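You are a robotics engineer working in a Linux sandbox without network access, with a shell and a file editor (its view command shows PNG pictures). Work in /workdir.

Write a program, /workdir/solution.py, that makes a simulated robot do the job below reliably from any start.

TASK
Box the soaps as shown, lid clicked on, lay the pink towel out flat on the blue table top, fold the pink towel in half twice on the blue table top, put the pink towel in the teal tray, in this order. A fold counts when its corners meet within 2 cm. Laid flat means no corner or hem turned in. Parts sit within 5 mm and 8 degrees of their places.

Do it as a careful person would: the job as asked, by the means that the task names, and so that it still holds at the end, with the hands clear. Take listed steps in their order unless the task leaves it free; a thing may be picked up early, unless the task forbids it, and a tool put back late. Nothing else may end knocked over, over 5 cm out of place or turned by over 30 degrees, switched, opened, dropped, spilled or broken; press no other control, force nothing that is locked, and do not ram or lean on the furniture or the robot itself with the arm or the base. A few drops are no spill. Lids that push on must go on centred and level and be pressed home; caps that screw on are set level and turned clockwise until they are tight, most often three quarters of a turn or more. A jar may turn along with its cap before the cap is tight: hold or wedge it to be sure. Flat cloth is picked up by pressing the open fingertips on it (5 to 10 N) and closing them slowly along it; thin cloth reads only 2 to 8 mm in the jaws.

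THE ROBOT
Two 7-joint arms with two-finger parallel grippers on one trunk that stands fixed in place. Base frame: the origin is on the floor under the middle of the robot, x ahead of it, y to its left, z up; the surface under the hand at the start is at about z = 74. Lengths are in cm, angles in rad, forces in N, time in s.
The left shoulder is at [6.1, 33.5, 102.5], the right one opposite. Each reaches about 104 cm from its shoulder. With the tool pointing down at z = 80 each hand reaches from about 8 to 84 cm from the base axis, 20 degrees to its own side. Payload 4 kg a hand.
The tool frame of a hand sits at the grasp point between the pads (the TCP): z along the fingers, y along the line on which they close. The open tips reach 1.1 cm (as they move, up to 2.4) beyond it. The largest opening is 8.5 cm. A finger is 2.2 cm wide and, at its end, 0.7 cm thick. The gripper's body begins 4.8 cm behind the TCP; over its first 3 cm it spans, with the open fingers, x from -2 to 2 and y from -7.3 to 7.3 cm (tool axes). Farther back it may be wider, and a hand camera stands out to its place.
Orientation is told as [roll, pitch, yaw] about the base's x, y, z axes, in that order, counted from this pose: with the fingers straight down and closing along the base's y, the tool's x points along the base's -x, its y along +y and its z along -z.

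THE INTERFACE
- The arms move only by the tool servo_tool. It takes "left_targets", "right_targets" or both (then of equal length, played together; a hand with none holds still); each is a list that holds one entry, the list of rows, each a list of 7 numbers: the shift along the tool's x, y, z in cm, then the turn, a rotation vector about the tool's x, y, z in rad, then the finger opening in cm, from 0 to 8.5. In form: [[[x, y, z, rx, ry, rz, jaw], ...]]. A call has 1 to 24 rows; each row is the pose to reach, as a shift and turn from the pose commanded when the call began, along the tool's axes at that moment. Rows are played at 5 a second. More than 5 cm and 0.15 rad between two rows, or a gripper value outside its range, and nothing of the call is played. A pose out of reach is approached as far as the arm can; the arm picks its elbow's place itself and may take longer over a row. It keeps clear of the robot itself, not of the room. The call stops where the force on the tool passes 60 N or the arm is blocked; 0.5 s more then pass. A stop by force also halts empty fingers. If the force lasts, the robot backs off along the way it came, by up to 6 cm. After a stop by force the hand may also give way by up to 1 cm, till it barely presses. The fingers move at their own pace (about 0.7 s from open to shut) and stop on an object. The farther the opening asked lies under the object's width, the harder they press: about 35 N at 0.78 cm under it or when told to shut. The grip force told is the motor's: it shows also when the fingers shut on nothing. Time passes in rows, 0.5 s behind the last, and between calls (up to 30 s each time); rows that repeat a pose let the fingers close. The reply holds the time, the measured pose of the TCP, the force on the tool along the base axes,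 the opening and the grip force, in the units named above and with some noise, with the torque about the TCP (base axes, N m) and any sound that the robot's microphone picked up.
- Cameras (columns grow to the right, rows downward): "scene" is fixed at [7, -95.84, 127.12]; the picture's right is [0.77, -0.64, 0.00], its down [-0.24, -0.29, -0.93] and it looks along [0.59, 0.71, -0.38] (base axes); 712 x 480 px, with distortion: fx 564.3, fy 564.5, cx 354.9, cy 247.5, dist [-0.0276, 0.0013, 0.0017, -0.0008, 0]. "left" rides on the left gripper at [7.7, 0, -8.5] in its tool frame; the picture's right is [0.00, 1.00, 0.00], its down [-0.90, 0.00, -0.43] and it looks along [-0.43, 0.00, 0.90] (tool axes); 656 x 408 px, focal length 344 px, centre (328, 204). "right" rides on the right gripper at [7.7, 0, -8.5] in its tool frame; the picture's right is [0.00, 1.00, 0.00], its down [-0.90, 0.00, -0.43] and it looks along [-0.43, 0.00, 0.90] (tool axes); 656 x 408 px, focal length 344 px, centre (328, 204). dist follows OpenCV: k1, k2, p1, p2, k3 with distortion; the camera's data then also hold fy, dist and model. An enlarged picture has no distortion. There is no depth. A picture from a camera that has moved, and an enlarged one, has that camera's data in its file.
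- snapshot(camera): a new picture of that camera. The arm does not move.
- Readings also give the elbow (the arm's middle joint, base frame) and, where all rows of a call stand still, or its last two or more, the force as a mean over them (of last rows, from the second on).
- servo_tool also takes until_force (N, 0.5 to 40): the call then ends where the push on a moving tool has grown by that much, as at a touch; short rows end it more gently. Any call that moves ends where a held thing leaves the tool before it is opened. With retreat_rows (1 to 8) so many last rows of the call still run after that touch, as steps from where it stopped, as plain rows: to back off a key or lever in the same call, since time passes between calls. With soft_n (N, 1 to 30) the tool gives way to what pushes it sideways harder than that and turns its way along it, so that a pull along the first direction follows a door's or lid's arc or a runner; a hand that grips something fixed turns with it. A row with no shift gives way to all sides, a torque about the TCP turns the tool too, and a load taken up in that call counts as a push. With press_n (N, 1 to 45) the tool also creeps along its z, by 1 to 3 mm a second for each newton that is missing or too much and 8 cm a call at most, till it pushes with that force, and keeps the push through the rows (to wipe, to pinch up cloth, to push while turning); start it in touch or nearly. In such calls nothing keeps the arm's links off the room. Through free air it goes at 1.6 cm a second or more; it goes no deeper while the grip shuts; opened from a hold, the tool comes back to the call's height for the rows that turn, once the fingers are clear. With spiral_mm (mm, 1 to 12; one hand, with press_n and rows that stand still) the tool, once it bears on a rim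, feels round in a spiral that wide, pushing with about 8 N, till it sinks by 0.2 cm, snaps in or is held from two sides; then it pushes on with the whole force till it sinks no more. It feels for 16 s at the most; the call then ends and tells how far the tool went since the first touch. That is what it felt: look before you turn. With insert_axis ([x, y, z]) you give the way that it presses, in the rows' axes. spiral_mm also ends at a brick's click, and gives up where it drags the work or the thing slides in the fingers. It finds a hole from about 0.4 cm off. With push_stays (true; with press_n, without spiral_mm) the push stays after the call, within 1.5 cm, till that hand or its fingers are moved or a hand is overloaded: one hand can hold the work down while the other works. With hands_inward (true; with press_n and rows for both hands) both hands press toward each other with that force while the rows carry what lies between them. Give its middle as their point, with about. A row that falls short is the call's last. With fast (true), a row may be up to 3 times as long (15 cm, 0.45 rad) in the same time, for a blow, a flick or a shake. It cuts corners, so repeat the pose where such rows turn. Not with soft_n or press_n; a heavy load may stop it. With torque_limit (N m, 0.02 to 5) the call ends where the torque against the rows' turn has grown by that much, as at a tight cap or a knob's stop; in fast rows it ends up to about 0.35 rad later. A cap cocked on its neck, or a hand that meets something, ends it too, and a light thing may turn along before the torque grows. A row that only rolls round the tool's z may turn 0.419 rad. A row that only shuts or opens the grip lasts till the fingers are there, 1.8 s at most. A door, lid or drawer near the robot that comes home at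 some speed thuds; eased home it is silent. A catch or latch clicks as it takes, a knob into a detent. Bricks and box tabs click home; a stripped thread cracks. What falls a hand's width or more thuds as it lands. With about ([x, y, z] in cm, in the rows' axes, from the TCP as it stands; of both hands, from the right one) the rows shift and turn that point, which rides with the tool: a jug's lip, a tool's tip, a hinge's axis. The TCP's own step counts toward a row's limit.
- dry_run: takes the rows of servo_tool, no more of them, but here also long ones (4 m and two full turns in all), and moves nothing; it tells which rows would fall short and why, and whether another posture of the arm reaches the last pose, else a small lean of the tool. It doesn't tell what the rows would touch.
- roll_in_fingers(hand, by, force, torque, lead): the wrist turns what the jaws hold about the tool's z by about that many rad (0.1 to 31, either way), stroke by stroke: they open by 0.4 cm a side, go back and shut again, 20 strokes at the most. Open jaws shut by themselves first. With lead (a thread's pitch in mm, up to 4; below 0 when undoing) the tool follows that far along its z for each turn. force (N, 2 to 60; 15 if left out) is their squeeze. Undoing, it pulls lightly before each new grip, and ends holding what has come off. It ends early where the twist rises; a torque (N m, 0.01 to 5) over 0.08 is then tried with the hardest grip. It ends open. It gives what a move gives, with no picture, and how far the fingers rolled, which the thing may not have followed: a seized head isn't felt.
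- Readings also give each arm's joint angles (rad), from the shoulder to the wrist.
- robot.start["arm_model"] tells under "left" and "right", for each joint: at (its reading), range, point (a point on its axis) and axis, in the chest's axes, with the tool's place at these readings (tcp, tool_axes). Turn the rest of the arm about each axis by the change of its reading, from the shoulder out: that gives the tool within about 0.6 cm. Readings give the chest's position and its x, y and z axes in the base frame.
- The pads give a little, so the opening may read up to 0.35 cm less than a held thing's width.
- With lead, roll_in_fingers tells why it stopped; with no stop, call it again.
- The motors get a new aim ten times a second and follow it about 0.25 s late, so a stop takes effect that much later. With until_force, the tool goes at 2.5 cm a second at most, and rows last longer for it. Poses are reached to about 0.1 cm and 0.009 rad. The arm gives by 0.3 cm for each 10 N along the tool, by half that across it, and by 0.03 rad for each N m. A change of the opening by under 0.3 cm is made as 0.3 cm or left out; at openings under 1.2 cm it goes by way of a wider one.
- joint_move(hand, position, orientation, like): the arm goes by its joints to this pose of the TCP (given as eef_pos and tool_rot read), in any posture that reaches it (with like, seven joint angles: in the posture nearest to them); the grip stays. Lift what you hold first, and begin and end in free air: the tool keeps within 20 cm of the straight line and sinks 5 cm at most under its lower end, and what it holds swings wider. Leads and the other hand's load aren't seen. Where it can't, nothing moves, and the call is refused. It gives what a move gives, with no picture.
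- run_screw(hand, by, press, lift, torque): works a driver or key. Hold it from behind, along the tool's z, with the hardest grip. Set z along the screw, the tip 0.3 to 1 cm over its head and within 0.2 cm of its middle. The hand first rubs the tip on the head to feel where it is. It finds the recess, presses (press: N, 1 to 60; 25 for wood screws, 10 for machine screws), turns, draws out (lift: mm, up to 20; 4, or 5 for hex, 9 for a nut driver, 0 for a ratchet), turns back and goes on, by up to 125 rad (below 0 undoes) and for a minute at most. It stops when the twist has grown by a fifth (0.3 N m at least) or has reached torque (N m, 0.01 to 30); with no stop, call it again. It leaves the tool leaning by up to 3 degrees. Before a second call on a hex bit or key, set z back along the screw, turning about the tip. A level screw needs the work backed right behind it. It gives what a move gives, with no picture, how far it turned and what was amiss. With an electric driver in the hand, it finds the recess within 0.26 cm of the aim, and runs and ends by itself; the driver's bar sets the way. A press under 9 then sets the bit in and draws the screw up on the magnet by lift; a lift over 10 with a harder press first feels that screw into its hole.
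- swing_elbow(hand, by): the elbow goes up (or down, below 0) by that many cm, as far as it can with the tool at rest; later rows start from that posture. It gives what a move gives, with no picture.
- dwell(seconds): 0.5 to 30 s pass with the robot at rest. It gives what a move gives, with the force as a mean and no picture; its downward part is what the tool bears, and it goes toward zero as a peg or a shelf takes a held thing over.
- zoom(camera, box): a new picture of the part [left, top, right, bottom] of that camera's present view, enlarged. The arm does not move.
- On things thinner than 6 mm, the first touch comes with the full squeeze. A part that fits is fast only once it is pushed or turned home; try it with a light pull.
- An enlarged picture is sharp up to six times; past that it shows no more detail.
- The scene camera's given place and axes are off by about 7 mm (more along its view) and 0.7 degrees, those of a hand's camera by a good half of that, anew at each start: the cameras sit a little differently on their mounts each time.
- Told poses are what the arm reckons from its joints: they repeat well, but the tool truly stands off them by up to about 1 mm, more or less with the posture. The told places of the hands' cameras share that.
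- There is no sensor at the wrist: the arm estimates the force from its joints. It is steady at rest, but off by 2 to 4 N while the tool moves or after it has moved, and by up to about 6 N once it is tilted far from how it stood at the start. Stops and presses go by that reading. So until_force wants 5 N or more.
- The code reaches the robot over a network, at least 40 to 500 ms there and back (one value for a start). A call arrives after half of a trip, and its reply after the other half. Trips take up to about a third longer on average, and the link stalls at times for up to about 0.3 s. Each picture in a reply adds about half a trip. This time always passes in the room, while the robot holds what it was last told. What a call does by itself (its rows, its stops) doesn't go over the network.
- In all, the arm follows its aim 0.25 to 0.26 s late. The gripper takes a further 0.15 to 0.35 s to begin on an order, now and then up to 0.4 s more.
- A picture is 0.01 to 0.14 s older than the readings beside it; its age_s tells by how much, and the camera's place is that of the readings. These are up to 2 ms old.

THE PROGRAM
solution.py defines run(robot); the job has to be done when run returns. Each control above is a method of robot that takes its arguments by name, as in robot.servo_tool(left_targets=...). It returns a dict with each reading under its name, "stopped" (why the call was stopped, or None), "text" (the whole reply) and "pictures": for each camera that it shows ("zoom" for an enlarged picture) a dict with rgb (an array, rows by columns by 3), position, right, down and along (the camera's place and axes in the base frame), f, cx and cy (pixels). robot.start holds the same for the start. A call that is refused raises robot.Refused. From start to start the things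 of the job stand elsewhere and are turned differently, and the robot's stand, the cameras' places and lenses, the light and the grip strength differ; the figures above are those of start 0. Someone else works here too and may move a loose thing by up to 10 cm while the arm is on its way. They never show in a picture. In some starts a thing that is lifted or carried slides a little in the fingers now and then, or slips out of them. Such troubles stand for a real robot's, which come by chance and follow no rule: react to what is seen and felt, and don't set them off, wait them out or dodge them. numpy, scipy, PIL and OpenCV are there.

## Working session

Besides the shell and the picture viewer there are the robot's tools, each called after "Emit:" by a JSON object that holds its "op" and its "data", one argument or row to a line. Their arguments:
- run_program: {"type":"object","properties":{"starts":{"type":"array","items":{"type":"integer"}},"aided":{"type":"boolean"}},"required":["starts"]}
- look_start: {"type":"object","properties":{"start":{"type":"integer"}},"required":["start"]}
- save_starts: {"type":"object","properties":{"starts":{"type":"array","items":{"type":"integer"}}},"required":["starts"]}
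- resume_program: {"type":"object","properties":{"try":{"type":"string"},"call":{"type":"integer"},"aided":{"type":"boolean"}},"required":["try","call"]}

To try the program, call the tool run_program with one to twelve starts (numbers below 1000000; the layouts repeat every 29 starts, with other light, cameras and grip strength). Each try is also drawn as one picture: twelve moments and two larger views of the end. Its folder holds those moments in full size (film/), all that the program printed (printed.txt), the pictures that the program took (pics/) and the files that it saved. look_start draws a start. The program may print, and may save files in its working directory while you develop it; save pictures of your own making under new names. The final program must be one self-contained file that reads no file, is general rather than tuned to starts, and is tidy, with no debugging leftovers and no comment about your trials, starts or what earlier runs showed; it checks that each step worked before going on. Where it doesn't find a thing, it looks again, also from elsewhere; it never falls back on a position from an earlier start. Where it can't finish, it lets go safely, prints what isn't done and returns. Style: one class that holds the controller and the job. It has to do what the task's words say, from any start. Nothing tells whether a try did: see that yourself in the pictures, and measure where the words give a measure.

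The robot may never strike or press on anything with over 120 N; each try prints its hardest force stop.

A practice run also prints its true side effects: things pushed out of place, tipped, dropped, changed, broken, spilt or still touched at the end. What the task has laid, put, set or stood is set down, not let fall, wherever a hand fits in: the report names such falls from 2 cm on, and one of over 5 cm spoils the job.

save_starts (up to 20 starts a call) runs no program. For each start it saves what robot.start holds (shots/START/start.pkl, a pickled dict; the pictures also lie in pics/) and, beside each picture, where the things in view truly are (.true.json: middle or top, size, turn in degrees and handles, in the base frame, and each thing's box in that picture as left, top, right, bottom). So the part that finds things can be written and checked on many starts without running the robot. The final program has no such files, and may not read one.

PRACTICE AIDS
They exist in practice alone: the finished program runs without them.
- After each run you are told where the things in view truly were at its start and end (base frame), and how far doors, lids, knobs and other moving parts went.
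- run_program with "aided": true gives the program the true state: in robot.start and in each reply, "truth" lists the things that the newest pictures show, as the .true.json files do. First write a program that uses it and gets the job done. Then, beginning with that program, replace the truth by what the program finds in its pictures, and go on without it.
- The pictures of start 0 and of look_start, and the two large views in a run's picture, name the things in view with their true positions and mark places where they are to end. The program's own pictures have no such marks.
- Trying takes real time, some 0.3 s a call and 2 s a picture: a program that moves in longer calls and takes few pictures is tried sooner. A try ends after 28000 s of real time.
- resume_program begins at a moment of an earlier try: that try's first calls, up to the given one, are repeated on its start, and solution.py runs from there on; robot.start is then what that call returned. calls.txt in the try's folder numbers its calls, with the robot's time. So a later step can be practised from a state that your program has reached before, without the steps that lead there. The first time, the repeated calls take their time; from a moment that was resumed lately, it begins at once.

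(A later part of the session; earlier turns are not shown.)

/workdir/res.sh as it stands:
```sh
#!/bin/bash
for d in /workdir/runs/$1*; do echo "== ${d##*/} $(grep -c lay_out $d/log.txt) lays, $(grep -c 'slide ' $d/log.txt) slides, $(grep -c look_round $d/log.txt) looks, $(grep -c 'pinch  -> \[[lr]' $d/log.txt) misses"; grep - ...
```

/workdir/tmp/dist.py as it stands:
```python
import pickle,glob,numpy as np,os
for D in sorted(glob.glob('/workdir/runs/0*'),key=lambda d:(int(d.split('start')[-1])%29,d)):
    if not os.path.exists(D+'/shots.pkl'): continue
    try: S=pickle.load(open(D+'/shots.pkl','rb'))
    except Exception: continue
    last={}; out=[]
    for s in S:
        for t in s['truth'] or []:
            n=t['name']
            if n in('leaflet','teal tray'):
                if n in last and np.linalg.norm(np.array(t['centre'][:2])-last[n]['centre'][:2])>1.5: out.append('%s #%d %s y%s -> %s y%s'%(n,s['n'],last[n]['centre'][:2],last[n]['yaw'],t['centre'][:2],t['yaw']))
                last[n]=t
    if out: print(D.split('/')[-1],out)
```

Emit:
{"op": "run_program", "data": {
  "starts": [120,121,122,123,124,125,126,127,128,129,130,131],
  "aided": true
}}

```text
start 120: the program ran to its end; ended at 1812 s after 769 calls; force stops 0; side effects: none; picture: runs/059_start120/film.png
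truly, at the start (base frame, cm): soap dish middle [58.4, 38.4, 75.1], turned 85.0 degrees; drain grid middle [48.0, 31.5, 75.4], turned -75.0 degrees; green soap middle [50.4, 18.0, 75.2], turned 6.0 degrees; green soap middle [42.3, 6.9, 75.2], turned -55.0 degrees; soap dish lid middle [78.7, 24.5, 75.4], turned -73.0 degrees; pink towel middle [49.7, -5.9, 76.0], its own corners [[57.9, 0.1, 74.5], [56.3, -13.8, 74.3], [58.8, -17.5, 74.8], [40.4, 3.6, 75.0]], 32% lying open; blue table top top [69.2, -3.0, 74.0], turned -90.0 degrees; towel tray top [53.1, -41.2, 74.4], turned -63.0 degrees; teal tray middle [53.1, -41.2, 75.7], turned -63.0 degrees; leaflet middle [84.2, -10.6, 87.3], turned -82.0 degrees
truly, at the end (base frame, cm): soap dish middle [58.5, 38.4, 75.1], turned 85.0 degrees; soap dish lid middle [58.5, 38.4, 76.6], turned 85.0 degrees; pink towel middle [53.0, -41.7, 75.5], its own corners [[42.0, -38.4, 75.3], [41.7, -38.6, 76.2], [43.6, -38.1, 77.0], [42.3, -38.8, 74.7]], 26% lying open; blue table top top [69.2, -3.0, 74.0], turned -90.0 degrees; towel tray top [52.9, -41.3, 74.4], turned -63.0 degrees; teal tray middle [52.9, -41.3, 75.7], turned -63.0 degrees

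start 121: the program ran to its end; ended at 1690 s after 700 calls; force stops 0; side effects: none; picture: runs/059_start121/film.png
truly, at the start (base frame, cm): soap dish middle [69.3, 38.5, 75.1], turned -84.0 degrees; drain grid middle [53.7, 24.1, 75.4], turned -86.0 degrees; green soap middle [45.1, 32.1, 75.2], turned -138.0 degrees; green soap middle [63.8, 22.3, 75.2], turned -166.0 degrees; soap dish lid middle [81.0, 22.6, 75.4], turned 102.0 degrees; pink towel middle [58.2, -5.1, 76.1], its own corners [[67.8, -2.4, 74.3], [62.2, -14.2, 74.3], [61.4, -19.4, 74.5], [54.4, 6.9, 75.8]], 31% lying open; blue table top top [74.2, -3.0, 74.0], turned -90.0 degrees; towel tray top [67.6, -31.6, 74.4], turned -93.0 degrees
truly, at the end (base frame, cm): soap dish lid middle [69.6, 38.6, 76.6], turned 96.0 degrees; pink towel middle [67.3, -31.1, 75.8], its own corners [[59.6, -23.6, 75.3], [59.4, -22.9, 76.3], [60.2, -23.1, 77.0], [59.7, -23.6, 74.7]], 25% lying open; towel tray top [67.5, -31.6, 74.4], turned -92.0 degrees; teal tray middle [67.5, -31.6, 75.7], turned -92.0 degrees

start 122: the program ran to its end; ended at 5889 s after 2428 calls; force stops 0; side effects: none; picture: runs/059_start122/film.png
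truly, at the start (base frame, cm): soap dish middle [57.6, 24.1, 75.1], turned -101.0 degrees; drain grid middle [45.4, 24.2, 75.4], turned -96.0 degrees; green soap middle [41.5, 36.2, 75.2], turned 97.0 degrees; green soap middle [38.6, 26.1, 75.2], turned 96.0 degrees; soap dish lid middle [71.3, 29.7, 75.4], turned -132.0 degrees; pink towel middle [57.8, -6.4, 76.2], its own corners [[67.4, -3.8, 74.5], [61.8, -15.5, 74.3], [61.1, -20.6, 74.5], [54.7, 5.4, 76.2]], 30% lying open; blue table top top [69.2, -3.0, 74.0], turned -90.0 degrees; towel tray top [54.0, -41.7, 74.4], turned -60.0 degrees
truly, at the end (base frame, cm): soap dish middle [51.3, 35.7, 75.1], turned 180.0 degrees; soap dish lid middle [51.3, 35.7, 76.6], turned 180.0 degrees; pink towel middle [53.7, -41.7, 75.7], its own corners [[43.4, -38.7, 74.7], [43.8, -37.9, 77.2], [43.0, -38.3, 75.8], [43.2, -38.5, 75.3]], 26% lying open; blue table top top [69.2, -3.0, 74.0], turned -90.0 degrees; towel tray top [54.0, -41.7, 74.4], turned -60.0 degrees; teal tray middle [54.0, -41.7, 75.7], turned -60.0 degrees

start 123: the program ran to its end; ended at 2058 s after 879 calls; force stops 0; side effects: none; picture: runs/059_start123/film.png
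truly, at the start (base frame, cm): soap dish middle [58.5, 30.8, 75.1], turned -96.0 degrees; drain grid middle [48.9, 22.8, 75.4], turned -98.0 degrees; green soap middle [40.9, 37.2, 75.2], turned 11.0 degrees; green soap middle [39.8, 9.8, 75.2], turned -95.0 degrees; soap dish lid middle [81.4, 30.8, 75.4], turned -63.0 degrees; pink towel middle [53.1, -2.7, 76.0], its own corners [[62.4, -0.2, 74.4], [57.2, -12.0, 74.3], [58.2, -15.5, 75.3], [49.7, 8.7, 75.0]], 28% lying open; blue table top top [69.2, 2.0, 74.0], turned -90.0 degrees; towel tray top [50.3, -30.6, 74.4], turned -83.0 degrees; teal tray middle [50.3, -30.6, 75.7], turned -83.0 degrees; leaflet middle [85.2, -2.2, 87.3], turned -80.0 degrees
truly, at the end (base frame, cm): soap dish middle [51.4, 36.6, 75.1], turned -180.0 degrees; soap dish lid middle [51.4, 36.6, 76.6], turned 0.0 degrees; pink towel middle [49.4, -30.3, 75.7], its own corners [[40.2, -24.4, 76.2], [40.4, -23.5, 75.9], [40.2, -23.5, 74.7], [41.1, -23.5, 77.0]], 26% lying open; blue table top top [69.2, 2.0, 74.0], turned -90.0 degrees; towel tray top [50.3, -30.6, 74.4], turned -83.0 degrees; teal tray middle [50.3, -30.6, 75.7], turned -83.0 degrees

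start 124: the program ran to its end; ended at 988 s after 462 calls; force stops 0; side effects: none; picture: runs/059_start124/film.png
truly, at the start (base frame, cm): soap dish middle [64.7, 16.7, 75.1], turned -110.0 degrees; drain grid middle [47.4, 12.8, 75.4], turned -106.0 degrees; green soap middle [48.8, 39.4, 75.2], turned 11.0 degrees; green soap middle [45.4, 25.0, 75.2], turned 14.0 degrees; soap dish lid middle [79.1, 26.0, 75.4], turned 171.0 degrees; pink towel middle [65.5, -3.2, 76.0], its own corners [[74.9, -1.0, 74.3], [68.0, -12.8, 74.3], [67.7, -17.7, 74.7], [63.3, 8.5, 74.9]], 30% lying open; blue table top top [74.2, -8.0, 74.0], turned -90.0 degrees; towel tray top [58.3, -42.7, 74.4], turned -115.0 degrees; teal tray middle [58.3, -42.7, 75.7], turned -115.0 degrees; leaflet middle [88.7, -9.8, 87.3], turned -97.0 degrees
truly, at the end (base frame, cm): soap dish middle [56.2, 35.7, 75.1], turned -180.0 degrees; soap dish lid middle [56.2, 35.7, 76.6], turned -180.0 degrees; pink towel middle [58.0, -41.7, 75.6], its own corners [[53.2, -31.4, 76.1], [53.3, -31.1, 75.6], [54.0, -31.9, 74.7], [53.9, -31.6, 76.6]], 26% lying open; blue table top top [74.2, -8.0, 74.0], turned -90.0 degrees; towel tray top [58.1, -42.6, 74.4], turned -114.0 degrees; teal tray middle [58.1, -42.6, 75.7], turned -114.0 degrees

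start 125: the program ran to its end; ended at 541 s after 275 calls; force stops 0; side effects: none; picture: runs/059_start125/film.png
truly, at the start (base frame, cm): soap dish middle [39.7, 35.8, 75.1], turned 21.0 degrees; drain grid middle [44.3, 48.7, 75.4], turned 164.0 degrees; green soap middle [52.1, 15.9, 75.2], turned -117.0 degrees; green soap middle [37.4, 24.8, 75.2], turned -71.0 degrees; soap dish lid middle [58.7, 29.7, 75.4], turned 82.0 degrees; pink towel middle [44.4, -2.0, 76.0], its own corners [[54.1, -3.6, 74.3], [43.9, -11.8, 74.3], [41.9, -16.2, 74.5], [46.7, 8.7, 75.7]], 30% lying open; blue table top top [64.2, 2.0, 74.0], turned -90.0 degrees; towel tray top [53.7, -32.5, 74.4], turned -73.0 degrees; teal tray middle [53.7, -32.5, 75.7], turned -73.0 degrees
truly, at the end (base frame, cm): soap dish middle [46.3, 36.4, 75.1], turned 0.0 degrees; soap dish lid middle [46.3, 36.4, 76.6], turned 0.0 degrees; pink towel middle [53.4, -32.6, 75.7], its own corners [[43.1, -27.6, 75.8], [43.3, -28.2, 75.3], [43.6, -28.2, 74.7], [43.8, -27.2, 76.5]], 26% lying open; towel tray top [53.8, -32.5, 74.4], turned -73.0 degrees; teal tray middle [53.8, -32.5, 75.7], turned -73.0 degrees

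start 126: the program ran to its end; ended at 853 s after 402 calls; force stops 0; side effects: none; picture: runs/059_start126/film.png
truly, at the start (base frame, cm): soap dish middle [49.9, 9.6, 75.1], turned 175.0 degrees; drain grid middle [43.2, 29.6, 75.4], turned 52.0 degrees; green soap middle [38.1, 41.1, 75.2], turned -5.0 degrees; green soap middle [34.0, 12.2, 75.2], turned -77.0 degrees; soap dish lid middle [68.5, 29.1, 75.4], turned -77.0 degrees; pink towel middle [54.6, -10.9, 76.0], its own corners [[64.3, -8.4, 74.3], [58.9, -20.2, 74.3], [60.9, -23.4, 75.3], [47.5, 0.6, 75.6]], 31% lying open; blue table top top [64.2, -8.0, 74.0], turned -90.0 degrees; towel tray top [50.7, -44.8, 74.4], turned -93.0 degrees; leaflet middle [80.3, -9.8, 87.3], turned -90.0 degrees; teal tray middle [50.7, -44.8, 75.7], turned -93.0 degrees
truly, at the end (base frame, cm): soap dish middle [46.3, 35.7, 75.1], turned 179.0 degrees; soap dish lid middle [46.3, 35.7, 76.6], turned 0.0 degrees; pink towel middle [50.1, -44.4, 75.6], its own corners [[42.5, -35.8, 75.9], [42.3, -36.9, 75.3], [42.7, -36.8, 74.7], [42.8, -35.9, 76.5]], 26% lying open; blue table top top [64.2, -8.0, 74.0], turned -90.0 degrees; towel tray top [50.7, -44.8, 74.4], turned -93.0 degrees; teal tray middle [50.7, -44.8, 75.7], turned -93.0 degrees

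start 127: the program ran to its end; ended at 570 s after 275 calls; force stops 0; side effects: none; picture: runs/059_start127/film.png
truly, at the start (base frame, cm): soap dish middle [60.9, 15.8, 75.1], turned -97.0 degrees; drain grid middle [46.0, 26.1, 75.4], turned 18.0 degrees; green soap middle [45.5, 39.0, 75.2], turned 147.0 degrees; green soap middle [43.2, -2.3, 75.2], turned 178.0 degrees; soap dish lid middle [74.9, 26.3, 75.4], turned -100.0 degrees; pink towel middle [54.2, -11.9, 76.1], its own corners [[63.7, -10.1, 75.6], [55.9, -21.5, 74.3], [53.7, -26.7, 76.0], [53.6, 0.3, 75.0]], 29% lying open; blue table top top [69.2, -8.0, 74.0], turned -90.0 degrees; towel tray top [60.9, -46.4, 74.4], turned -91.0 degrees; teal tray middle [60.9, -46.4, 75.7], turned -91.0 degrees
truly, at the end (base frame, cm): soap dish middle [51.3, 35.6, 75.1], turned 0.0 degrees; soap dish lid middle [51.3, 35.6, 76.6], turned 180.0 degrees; pink towel middle [59.9, -46.4, 75.8], its own corners [[52.0, -38.4, 75.8], [52.3, -38.6, 75.3], [52.6, -38.4, 74.7], [52.4, -38.1, 76.3]], 25% lying open; blue table top top [69.2, -8.0, 74.0], turned -90.0 degrees; towel tray top [60.6, -46.4, 74.4], turned -91.0 degrees; teal tray middle [60.6, -46.4, 75.7], turned -91.0 degrees

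start 128: the program ran to its end; ended at 1309 s after 600 calls; force stops 0; side effects: none; picture: runs/059_start128/film.png
truly, at the start (base frame, cm): soap dish middle [65.6, 40.0, 75.1], turned -88.0 degrees; drain grid middle [49.5, 37.3, 75.4], turned -93.0 degrees; green soap middle [52.3, 54.3, 75.2], turned 109.0 degrees; green soap middle [46.6, 25.6, 75.2], turned 38.0 degrees; soap dish lid middle [76.7, 45.8, 75.4], turned 78.0 degrees; pink towel middle [58.8, 10.5, 76.1], its own corners [[67.1, 15.7, 74.3], [63.0, 2.2, 74.3], [64.7, -2.4, 76.2], [53.7, 20.8, 75.6]], 29% lying open; blue table top top [74.2, 7.0, 74.0], turned -90.0 degrees; towel tray top [59.9, -27.6, 74.4], turned -116.0 degrees
truly, at the end (base frame, cm): soap dish middle [56.3, 42.5, 75.1], turned 180.0 degrees; soap dish lid middle [56.3, 42.5, 76.6], turned 0.0 degrees; pink towel middle [59.7, -27.5, 75.5], its own corners [[55.1, -17.1, 75.9], [55.3, -17.0, 75.3], [55.3, -17.5, 74.7], [55.7, -17.1, 76.3]], 26% lying open; blue table top top [74.2, 7.0, 74.0], turned -90.0 degrees; towel tray top [59.9, -27.6, 74.4], turned -116.0 degrees; teal tray middle [59.9, -27.6, 75.7], turned -116.0 degrees; orange tub middle [51.2, -75.5, 76.0], turned -90.0 degrees

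start 129: the program ran to its end; ended at 867 s after 388 calls; force stops 0; side effects: none; picture: runs/059_start129/film.png
truly, at the start (base frame, cm): soap dish middle [62.5, 23.9, 75.1], turned -101.0 degrees; drain grid middle [48.4, 24.2, 75.4], turned 166.0 degrees; green soap middle [59.7, 48.0, 75.2], turned 130.0 degrees; green soap middle [51.1, 11.3, 75.2], turned -124.0 degrees; soap dish lid middle [78.3, 20.3, 75.4], turned 176.0 degrees; pink towel middle [64.1, -8.7, 76.0], its own corners [[73.6, -7.5, 74.3], [65.8, -18.4, 74.3], [63.7, -23.9, 75.8], [63.4, 4.0, 74.9]], 31% lying open; blue table top top [74.2, -3.0, 74.0], turned -90.0 degrees; towel tray top [63.3, -38.4, 74.4], turned -83.0 degrees; teal tray middle [63.3, -38.4, 75.7], turned -83.0 degrees
truly, at the end (base frame, cm): soap dish middle [56.1, 35.7, 75.1], turned -180.0 degrees; soap dish lid middle [56.1, 35.7, 76.6], turned -180.0 degrees; pink towel middle [62.8, -37.8, 75.6], its own corners [[53.1, -31.7, 75.8], [53.3, -31.4, 75.3], [53.9, -32.0, 74.7], [54.0, -31.7, 76.4]], 26% lying open; towel tray top [63.2, -38.4, 74.4], turned -83.0 degrees; teal tray middle [63.2, -38.4, 75.7], turned -83.0 degrees

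start 130: the program ran to its end; ended at 991 s after 458 calls; force stops 0; side effects: none; picture: runs/059_start130/film.png
truly, at the start (base frame, cm): soap dish middle [56.3, 9.5, 75.1], turned -4.0 degrees; drain grid middle [61.5, 23.7, 75.4], turned -128.0 degrees; green soap middle [43.5, 27.2, 75.2], turned -32.0 degrees; green soap middle [48.8, -5.3, 75.2], turned 148.0 degrees; soap dish lid middle [77.7, 17.8, 75.4], turned -94.0 degrees; pink towel middle [57.8, -16.5, 76.1], its own corners [[66.7, -13.1, 74.3], [61.8, -25.7, 74.3], [61.2, -31.3, 74.3], [54.6, -4.7, 74.9]], 30% lying open; blue table top top [74.2, -13.0, 74.0], turned -90.0 degrees; towel tray top [58.6, -43.1, 74.4], turned -95.0 degrees; teal tray middle [58.6, -43.1, 75.7], turned -95.0 degrees
truly, at the end (base frame, cm): soap dish middle [56.4, 35.8, 75.1], turned -1.0 degrees; soap dish lid middle [56.4, 35.8, 76.6], turned 0.0 degrees; pink towel middle [57.9, -42.5, 75.6], its own corners [[51.5, -34.0, 76.9], [51.1, -34.2, 74.7], [51.2, -33.7, 75.2], [50.0, -33.8, 75.5]], 27% lying open; blue table top top [74.2, -13.0, 74.0], turned -90.0 degrees; towel tray top [58.3, -43.0, 74.4], turned -95.0 degrees; teal tray middle [58.3, -43.0, 75.7], turned -95.0 degrees

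start 131: the program ran to its end; ended at 989 s after 424 calls; force stops 0; side effects: none; picture: runs/059_start131/film.png
truly, at the start (base frame, cm): soap dish middle [57.9, 23.0, 75.1], turned 24.0 degrees; drain grid middle [51.9, 37.1, 75.4], turned 162.0 degrees; green soap middle [43.8, 51.2, 75.2], turned -14.0 degrees; green soap middle [44.0, 18.6, 75.2], turned -168.0 degrees; soap dish lid middle [77.2, 27.8, 75.4], turned 21.0 degrees; pink towel middle [50.8, -2.3, 76.1], its own corners [[60.6, -3.9, 74.3], [50.2, -12.1, 74.3], [48.0, -16.4, 75.5], [53.6, 7.9, 75.7]], 30% lying open; blue table top top [64.2, 2.0, 74.0], turned -90.0 degrees; towel tray top [47.6, -31.7, 74.4], turned -102.0 degrees; leaflet middle [76.7, -6.0, 87.3], turned -87.0 degrees; teal tray middle [47.6, -31.7, 75.7], turned -102.0 degrees
truly, at the end (base frame, cm): soap dish middle [46.2, 36.5, 75.1], turned 0.0 degrees; soap dish lid middle [46.2, 36.5, 76.6], turned 0.0 degrees; pink towel middle [46.7, -31.9, 75.6], its own corners [[39.6, -22.8, 76.0], [39.6, -22.7, 75.4], [40.1, -23.1, 74.7], [41.1, -22.9, 76.5]], 27% lying open; blue table top top [64.2, 2.0, 74.0], turned -90.0 degrees; towel tray top [47.6, -31.7, 74.4], turned -102.0 degrees; teal tray middle [47.6, -31.7, 75.7], turned -102.0 degrees
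```

```bash
cd /workdir; W=150 ./res.sh 059 | grep -v "^FLAT\|area"; python3 tmp/stats.py 59 59; python3 tmp/dist.py | grep ^059
```

```text
== 059_start120 6 lays, 1 slides, 0 looks, 0 misses
HALF True gaps [0.9,0.3] est [1.2,0.4] L,R [[-0.2,-0.9],[-0.3,0.0]] crept [[0.1,0.1],[0.6,-0.1]]
QUARTER False gap 1.50 est [1.7] o/u/l [[-1.0,0.3],[0.5,0.4],[-0.0,0.3]] z [2.2,1.6,0.9,0.3]
HALF True gaps [0.4,0.1] est [1.0,0.2] L,R [[-0.1,-0.4],[-0.0,-0.1]] crept [[-0.1,-0.0],[0.4,0.0]]
QUARTER False gap 1.33 est [1.6,2.0] o/u/l [[-1.3,0.3],[-0.3,0.3],[-0.0,0.1]] z [2.2,1.6,1.1,0.3]
HALF True gaps [1.2,0.2] est [1.4,0.7] L,R [[0.2,-1.2],[0.0,-0.2]] crept [[0.6,0.3],[-0.4,-0.1]]
QUARTER True gap 1.48 est [1.5,1.7] o/u/l [[-0.1,-0.4],[1.3,-0.7],[0.2,0.0]] z [2.3,1.1,0.9,0.3]
FINAL False gap 2.06 est [1.9] o/u/l [[-0.5,0.7],[1.4,-0.2],[-0.1,0.2]] z [2.5,1.4,1.2,0.7]
HALF True gaps [1.4,0.1] est [1.7,0.7] L,R [[-0.2,-1.4],[0.0,0.1]] crept [[0.0,0.3],[0.2,0.0]]
QUARTER False gap 1.75 est [2.0] o/u/l [[-1.1,-1.4],[0.3,-0.3],[-0.1,0.1]] z [2.3,1.9,1.1,0.3]
HALF True gaps [1.0,0.6] est [1.4,0.7] L,R [[-0.6,-0.8],[-0.1,-0.6]] crept [[0.0,-0.1],[0.2,-0.3]]
QUARTER True gap 1.49 est [1.4,1.4] o/u/l [[-0.6,-0.5],[0.8,0.0],[0.6,0.2]] z [2.1,1.8,0.9,0.3]
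FINAL True gap 1.96 est [1.6] o/u/l [[-1.5,0.0],[0.4,0.5],[0.1,0.5]] z [3.0,2.2,1.3,0.7]
END 08:19:16 1812.20 1983 steps 4
== 059_start121 6 lays, 1 slides, 0 looks, 0 misses
HALF True gaps [1.6,0.4] est [1.9,0.5] L,R [[-0.4,-1.6],[-0.2,0.3]] crept [[-0.2,0.0],[0.0,-0.3]]
QUARTER True gap 1.17 est [1.1,1.3] o/u/l [[-0.4,0.2],[0.7,0.6],[-0.2,0.2]] z [2.3,1.3,0.8,0.3]
FINAL False gap 1.50 est [3.5] o/u/l [[-1.2,1.0],[0.2,0.6],[-0.4,0.3]] z [2.7,1.7,1.2,0.7]
HALF False gaps [2.3,0.5] est [2.9] L,R [[-1.8,-1.5],[-0.4,-0.3]] crept [[0.4,-0.2],[0.8,0.1]]
HALF True gaps [1.3,0.2] est [1.4,0.3] L,R [[-0.5,-1.2],[0.2,-0.1]] crept [[-0.1,-0.2],[0.2,0.1]]
QUARTER False gap 1.62 est [1.8] o/u/l [[-0.6,-0.8],[1.0,-0.3],[0.2,-0.2]] z [2.8,1.5,0.9,0.3]
HALF True gaps [1.6,0.1] est [1.6,0.2] L,R [[-0.7,-1.4],[0.0,-0.1]] crept [[-0.5,-0.1],[0.6,-0.5]]
QUARTER True gap 1.25 est [1.2,1.2] o/u/l [[-0.7,-0.1],[0.4,0.5],[0.2,0.0]] z [2.6,1.8,0.9,0.3]
FINAL True gap 0.82 est [0.8] o/u/l [[-0.5,0.5],[0.3,0.7],[0.1,-0.0]] z [3.0,2.3,1.3,0.7]
END 08:17:55 1689.70 1933 steps 4
== 059_start122 38 lays, 0 slides, 0 looks, 5 misses
HALF True gaps [1.0,0.4] est [0.9,0.4] L,R [[-0.7,-0.7],[0.2,-0.3]] crept [[1.3,0.2],[0.0,0.1]]
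QUARTER False gap 1.60 est [1.8] o/u/l [[-1.3,-0.2],[-0.1,0.2],[0.3,-0.1]] z [2.2,1.8,1.2,0.3]
HALF True gaps [1.0,0.2] est [0.9,0.9] L,R [[0.4,-0.9],[0.1,-0.2]] crept [[0.7,0.4],[-0.5,0.2]]
QUARTER False gap 1.40 est [1.7] o/u/l [[-1.2,0.0],[0.1,-0.2],[0.2,-0.0]] z [2.5,1.6,1.0,0.3]
HALF True gaps [1.4,0.4] est [1.5,0.8] L,R [[-0.9,-1.1],[-0.2,-0.3]] crept [[0.2,0.2],[-0.3,-0.2]]
QUARTER False gap 1.93 est [1.8] o/u/l [[-1.1,-0.0],[0.7,0.7],[0.3,0.3]] z [2.3,1.4,0.8,0.3]
HALF True gaps [1.0,0.4] est [1.6,0.9] L,R [[-0.1,-1.0],[-0.4,-0.2]] crept [[-0.6,0.1],[-0.1,0.0]]
QUARTER False gap 1.90 est [2.0] o/u/l [[-1.4,0.9],[0.5,0.9],[0.1,0.5]] z [2.9,1.2,0.8,0.3]
HALF True gaps [1.3,0.4] est [1.3,0.7] L,R [[0.0,-1.3],[-0.4,0.1]] crept [[0.2,0.3],[-0.3,-0.2]]
QUARTER False gap 1.77 est [2.0] o/u/l [[-1.1,-0.0],[0.6,-0.5],[-0.1,0.4]] z [3.0,1.4,0.9,0.3]
HALF True gaps [1.4,0.7] est [1.4,0.7] L,R [[-0.9,-1.1],[-0.3,-0.6]] crept [[0.4,0.1],[-0.3,0.2]]
QUARTER False gap 2.02 est [2.3] o/u/l [[-1.3,-0.5],[0.4,0.4],[0.6,0.2]] z [3.3,2.1,1.1,0.3]
HALF True gaps [0.7,0.4] est [0.6,0.5] L,R [[-0.1,-0.7],[-0.2,-0.3]] crept [[0.4,0.1],[-0.4,0.2]]
QUARTER False gap 1.51 est [1.8] o/u/l [[-1.2,0.1],[0.2,0.3],[0.3,0.3]] z [2.7,1.6,1.0,0.3]
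HALF True gaps [1.1,0.4] est [1.2,0.8] L,R [[0.2,-1.1],[-0.4,-0.2]] crept [[0.8,0.6],[-0.6,0.1]]
UNF shape
HALF True gaps [1.1,0.5] est [1.2,0.6] L,R [[-0.6,-1.0],[-0.5,0.0]] crept [[0.4,0.6],[0.0,0.1]]
QUARTER False gap 1.41 est [1.9] o/u/l [[-1.4,-0.2],[-0.0,0.1],[-0.1,0.4]] z [2.8,1.6,0.9,0.3]
HALF True gaps [1.4,0.5] est [1.4,0.5] L,R [[-0.6,-1.3],[-0.3,-0.4]] crept [[0.3,0.4],[-0.2,0.2]]
QUARTER False gap 1.84 est [2.1] o/u/l [[-0.7,-0.8],[0.9,0.1],[0.2,0.5]] z [2.9,1.6,0.9,0.3]
HALF True gaps [0.9,0.6] est [0.9,0.9] L,R [[-0.1,-0.9],[-0.6,-0.1]] crept [[0.1,-0.1],[0.1,-0.4]]
UNF shape
HALF True gaps [0.8,0.0] est [0.8,0.5] L,R [[0.2,-0.8],[0.0,0.0]] crept [[1.9,0.9],[-0.2,0.5]]
QUARTER True gap 1.02 est [1.3,1.4] o/u/l [[-0.8,-0.3],[0.2,-0.1],[0.1,-0.0]] z [2.7,1.7,0.9,0.3]
FINAL True gap 0.89 est [0.8] o/u/l [[-0.8,0.5],[0.1,0.5],[0.1,0.3]] z [3.2,1.8,1.3,0.7]
END 09:29:14 5888.60 6184 steps 4
== 059_start123 9 lays, 1 slides, 1 looks, 0 misses
HALF True gaps [1.1,0.3] est [1.3,0.8] L,R [[-0.1,-1.1],[-0.3,-0.0]] crept [[-0.4,-0.2],[0.1,-0.4]]
QUARTER True gap 1.43 est [1.5,1.6] o/u/l [[-0.6,-0.4],[0.8,-0.1],[-0.1,0.4]] z [2.3,1.3,0.9,0.3]
FINAL False gap 2.16 est [2.0] o/u/l [[-1.7,0.4],[0.5,0.2],[-0.3,0.2]] z [2.7,1.9,1.3,0.8]
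HALF True gaps [1.5,0.7] est [1.4,0.8] L,R [[-0.9,-1.2],[-0.1,-0.7]] crept [[0.1,0.0],[0.4,-0.6]]
QUARTER True gap 1.55 est [1.5,1.4] o/u/l [[-0.5,-0.5],[1.0,-0.1],[0.7,0.1]] z [2.3,1.6,0.9,0.3]
FINAL False gap 2.06 est [2.0] o/u/l [[-1.6,0.6],[0.3,0.5],[0.5,0.4]] z [2.8,2.0,1.3,0.7]
HALF True gaps [1.6,0.8] est [1.9,0.7] L,R [[-0.2,-1.6],[0.6,-0.5]] crept [[0.4,0.6],[0.2,-0.1]]
QUARTER False gap 1.71 est [1.8] o/u/l [[0.2,-0.6],[1.6,-0.7],[0.3,-0.4]] z [3.1,1.0,0.8,0.3]
HALF True gaps [1.1,0.1] est [1.3,0.9] L,R [[0.7,-0.9],[0.0,0.1]] crept [[0.5,-0.2],[-0.8,-0.2]]
QUARTER True gap 1.33 est [1.4,1.5] o/u/l [[-0.9,-0.5],[0.4,-0.8],[-0.1,0.0]] z [2.6,1.8,1.5,0.3]
FINAL True gap 1.27 est [1.1] o/u/l [[-0.9,-0.1],[0.1,-0.9],[-0.2,-0.0]] z [3.0,2.2,1.9,0.7]
END 08:24:46 2058.30 2343 steps 4
== 059_start124 4 lays, 1 slides, 0 looks, 1 misses
HALF True gaps [1.1,0.2] est [1.1,0.4] L,R [[-0.8,-0.7],[0.0,-0.2]] crept [[0.4,0.1],[0.1,-0.4]]
QUARTER False gap 4.08 est [4.0] o/u/l [[-3.6,-0.5],[0.4,0.1],[0.2,-0.0]] z [2.9,1.5,0.9,0.3]
HALF True gaps [0.9,0.6] est [1.0,0.7] L,R [[0.5,-0.7],[-0.0,-0.6]] crept [[0.1,-0.5],[-0.1,-0.3]]
QUARTER True gap 1.00 est [1.0,1.0] o/u/l [[-0.1,-0.4],[0.9,-0.4],[0.6,0.1]] z [2.2,1.7,1.3,0.3]
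FINAL True gap 1.06 est [0.7] o/u/l [[0.2,0.2],[0.9,0.1],[1.0,0.4]] z [2.6,2.1,1.6,0.7]
END 08:04:45 988.10 1113 steps 4
== 059_start125 2 lays, 0 slides, 0 looks, 0 misses
HALF True gaps [1.1,0.3] est [1.1,0.3] L,R [[0.2,-1.1],[0.1,-0.3]] crept [[-0.1,0.4],[0.4,0.1]]
QUARTER True gap 0.92 est [1.1,1.6] o/u/l [[-0.7,0.2],[0.2,0.4],[0.2,-0.0]] z [2.2,1.4,0.9,0.3]
FINAL True gap 1.12 est [0.6] o/u/l [[-0.5,0.9],[0.3,0.7],[0.3,0.1]] z [2.5,1.8,1.3,0.7]
END 07:56:18 540.80 606 steps 4
== 059_start126 3 lays, 0 slides, 0 looks, 0 misses
HALF True gaps [1.3,0.8] est [1.4,0.9] L,R [[-0.5,-1.2],[-0.8,-0.1]] crept [[0.0,0.0],[-0.2,-0.0]]
QUARTER False gap 1.53 est [2.1] o/u/l [[-0.1,-0.6],[1.3,-0.1],[0.1,0.8]] z [2.4,1.4,0.9,0.3]
HALF True gaps [1.1,0.5] est [1.1,0.5] L,R [[0.3,-1.1],[0.4,-0.3]] crept [[0.7,0.0],[0.3,0.0]]
QUARTER True gap 1.03 est [1.0,1.5] o/u/l [[-0.6,0.2],[0.2,0.4],[0.3,-0.3]] z [2.1,1.6,1.0,0.4]
FINAL True gap 1.12 est [0.0] o/u/l [[-0.0,0.9],[0.3,1.0],[0.4,-0.1]] z [2.5,1.9,1.3,0.7]
END 08:02:26 852.50 972 steps 4
== 059_start127 2 lays, 0 slides, 0 looks, 0 misses
HALF True gaps [1.0,0.4] est [1.2,0.5] L,R [[0.2,-1.0],[0.3,-0.3]] crept [[0.4,-0.1],[0.3,-0.5]]
QUARTER True gap 0.91 est [0.9,0.9] o/u/l [[0.1,-0.4],[0.9,-0.1],[0.2,-0.3]] z [2.0,1.3,0.8,0.3]
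FINAL True gap 0.60 est [0.0] o/u/l [[0.2,0.3],[0.6,-0.0],[0.3,-0.2]] z [2.3,1.8,1.3,0.7]
END 07:56:23 570.20 642 steps 4
== 059_start128 5 lays, 1 slides, 0 looks, 1 misses
HALF True gaps [1.0,0.3] est [1.3,1.1] L,R [[-0.3,-1.0],[0.0,-0.3]] crept [[0.5,-0.3],[-0.3,-0.8]]
QUARTER False gap 2.94 est [3.5] o/u/l [[-2.0,-1.6],[-0.1,-0.6],[0.4,0.1]] z [3.4,1.8,1.4,0.3]
HALF True gaps [1.2,0.4] est [1.6,0.4] L,R [[-0.2,-1.2],[0.3,0.2]] crept [[0.3,0.0],[0.3,-0.5]]
QUARTER False gap 2.10 est [2.2] o/u/l [[-1.4,-1.1],[-0.1,-2.1],[-0.2,-0.1]] z [3.4,1.4,1.0,0.4]
HALF True gaps [1.0,0.4] est [1.2,0.7] L,R [[-0.3,-0.9],[-0.2,0.4]] crept [[0.0,-0.5],[-0.2,-0.7]]
QUARTER True gap 1.40 est [1.2,1.2] o/u/l [[-0.9,0.1],[0.5,-0.1],[-0.3,0.4]] z [2.1,1.4,1.1,0.3]
FINAL True gap 0.60 est [0.3] o/u/l [[-0.2,0.5],[0.4,0.3],[0.2,0.4]] z [2.3,1.9,1.3,0.7]
END 08:11:16 1308.90 1533 steps 4
== 059_start129 2 lays, 1 slides, 0 looks, 0 misses
HALF True gaps [0.6,0.6] est [1.2,0.9] L,R [[-0.4,-0.4],[-0.5,-0.4]] crept [[0.3,-0.1],[-0.2,-0.0]]
QUARTER False gap 1.63 est [1.7] o/u/l [[-1.0,-0.1],[0.6,0.2],[0.3,0.5]] z [2.3,1.3,0.8,0.3]
HALF True gaps [0.9,0.4] est [1.0,0.7] L,R [[-0.3,-0.9],[-0.4,0.1]] crept [[0.4,0.0],[-0.1,-0.4]]
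QUARTER True gap 1.30 est [1.3,1.3] o/u/l [[-0.5,-0.5],[0.5,-0.0],[0.0,0.7]] z [2.1,1.4,1.0,0.3]
FINAL True gap 0.90 est [0.7] o/u/l [[-0.1,0.3],[0.8,0.4],[0.5,0.7]] z [2.4,1.8,1.3,0.7]
END 08:01:40 867.30 957 steps 4
== 059_start130 3 lays, 1 slides, 1 looks, 0 misses
HALF True gaps [1.3,0.4] est [1.5,0.5] L,R [[-0.4,-1.2],[0.2,-0.4]] crept [[0.6,0.4],[-0.5,0.3]]
QUARTER False gap 1.70 est [1.8] o/u/l [[0.1,-1.1],[1.5,-0.8],[0.3,-0.1]] z [2.9,1.1,0.9,0.3]
HALF True gaps [1.5,0.5] est [1.7,0.4] L,R [[-0.5,-1.4],[-0.1,-0.5]] crept [[0.4,0.2],[-0.2,0.2]]
QUARTER True gap 1.30 est [1.3,1.2] o/u/l [[0.0,-0.6],[1.2,-0.1],[0.3,0.3]] z [2.3,1.2,0.8,0.3]
FINAL True gap 1.51 est [1.5] o/u/l [[-0.4,0.2],[1.1,0.3],[-0.1,0.5]] z [2.9,1.5,1.2,0.7]
END 08:03:50 991.00 1087 steps 4
== 059_start131 2 lays, 1 slides, 1 looks, 0 misses
HALF True gaps [1.0,0.7] est [1.6,1.0] L,R [[-0.4,-0.9],[-0.7,-0.2]] crept [[-0.4,0.0],[1.0,-0.1]]
QUARTER False gap 2.60 est [3.0] o/u/l [[-2.3,1.2],[0.3,1.3],[0.2,0.8]] z [2.9,1.2,0.8,0.3]
HALF True gaps [0.9,0.2] est [1.0,0.8] L,R [[-0.6,-0.7],[-0.1,-0.2]] crept [[0.7,-0.0],[-0.2,-0.3]]
QUARTER True gap 1.14 est [1.1,1.5] o/u/l [[-0.5,-0.5],[0.6,-0.2],[0.3,0.2]] z [2.1,1.5,1.0,0.3]
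FINAL True gap 1.51 est [1.4] o/u/l [[-0.9,0.4],[0.6,0.2],[0.6,0.3]] z [2.5,2.0,1.4,0.7]
END 08:02:45 989.30 993 steps 4
HALF L(depth,aside) R 40 mean [-0.29 -1.04 -0.13 -0.19] sd [0.46 0.28 0.3  0.25]
 gap,est L 40 mean [1.15 1.33] sd [0.32 0.38]
QUARTER o u l 36 mean [-0.81 -0.29  0.57 -0.04  0.17  0.18] sd [0.57 0.55 0.46 0.58 0.24 0.29]
 gap, est-gap 36 mean [1.54 0.14] sd [0.42 0.19]
FINAL 16 mean [-0.65  0.46  0.52  0.31  0.19  0.25] sd [0.6  0.3  0.36 0.42 0.36 0.23]
 shift 16 mean [-0.16  0.73 -0.14  0.36 -0.    0.12] sd [0.57 0.2  0.25 0.21 0.3  0.14]
 gap, est-gap 16 mean [ 1.32 -0.14] sd [0.51 0.62]
regress on 1,Ld,La,Rd,Ra
[[-1.61  0.09 -0.55 -0.03  0.09  0.1 ]
 [ 0.29  0.28  0.16 -0.17 -0.05 -0.01]
 [-0.77  0.36 -0.94  0.2   0.08  0.01]
 [ 0.3  -0.7  -0.31 -0.87  0.04 -0.93]
 [-0.61  0.05 -0.81 -0.38 -0.82  0.03]]
resid [0.48 0.49 0.36 0.5  0.07 0.08]
q<1.65: 0.69  q<2 0.89
final (gap,est) [(2.16, 2.0), (2.06, 2.0), (2.06, 1.9), (1.96, 1.6), (1.51, 1.5), (1.51, 1.4), (1.5, 3.5), (1.27, 1.1), (1.12, 0.6), (1.12, 0.0), (1.06, 0.7), (0.9, 0.7), (0.89, 0.8), (0.82, 0.8), (0.6, 0.3), (0.6, 0.0)]
```

```bash
cd /workdir; ls dev; ls bak
```

```text
base0.py
cal.py
colstat.py
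cv.py
ed.py
fin.py
fn0.py
full.py
h_exp.py
h_force.py
h_one.py
h_redo.py
ik.py
lint.py
off.py
pk.py
proxy.py
qc.py
run_mount.py
run_soap.py
run_towel.py
s_a.py
s_b.py
s_c.py
s_d.py
s_e.py
s_f.py
s_fold.py
s_g.py
s_h.py
s_i.py
s_lib.py
s_p.py
s_slide.py
s_spread.py
surv.py
sz.py
tc.py
tc2.py
tc3.py
tc4.py
tcdata.py
tv.py
util.py
zm.py
a
src_0100
src_0300
src_0430
src_0550
src_0750
```

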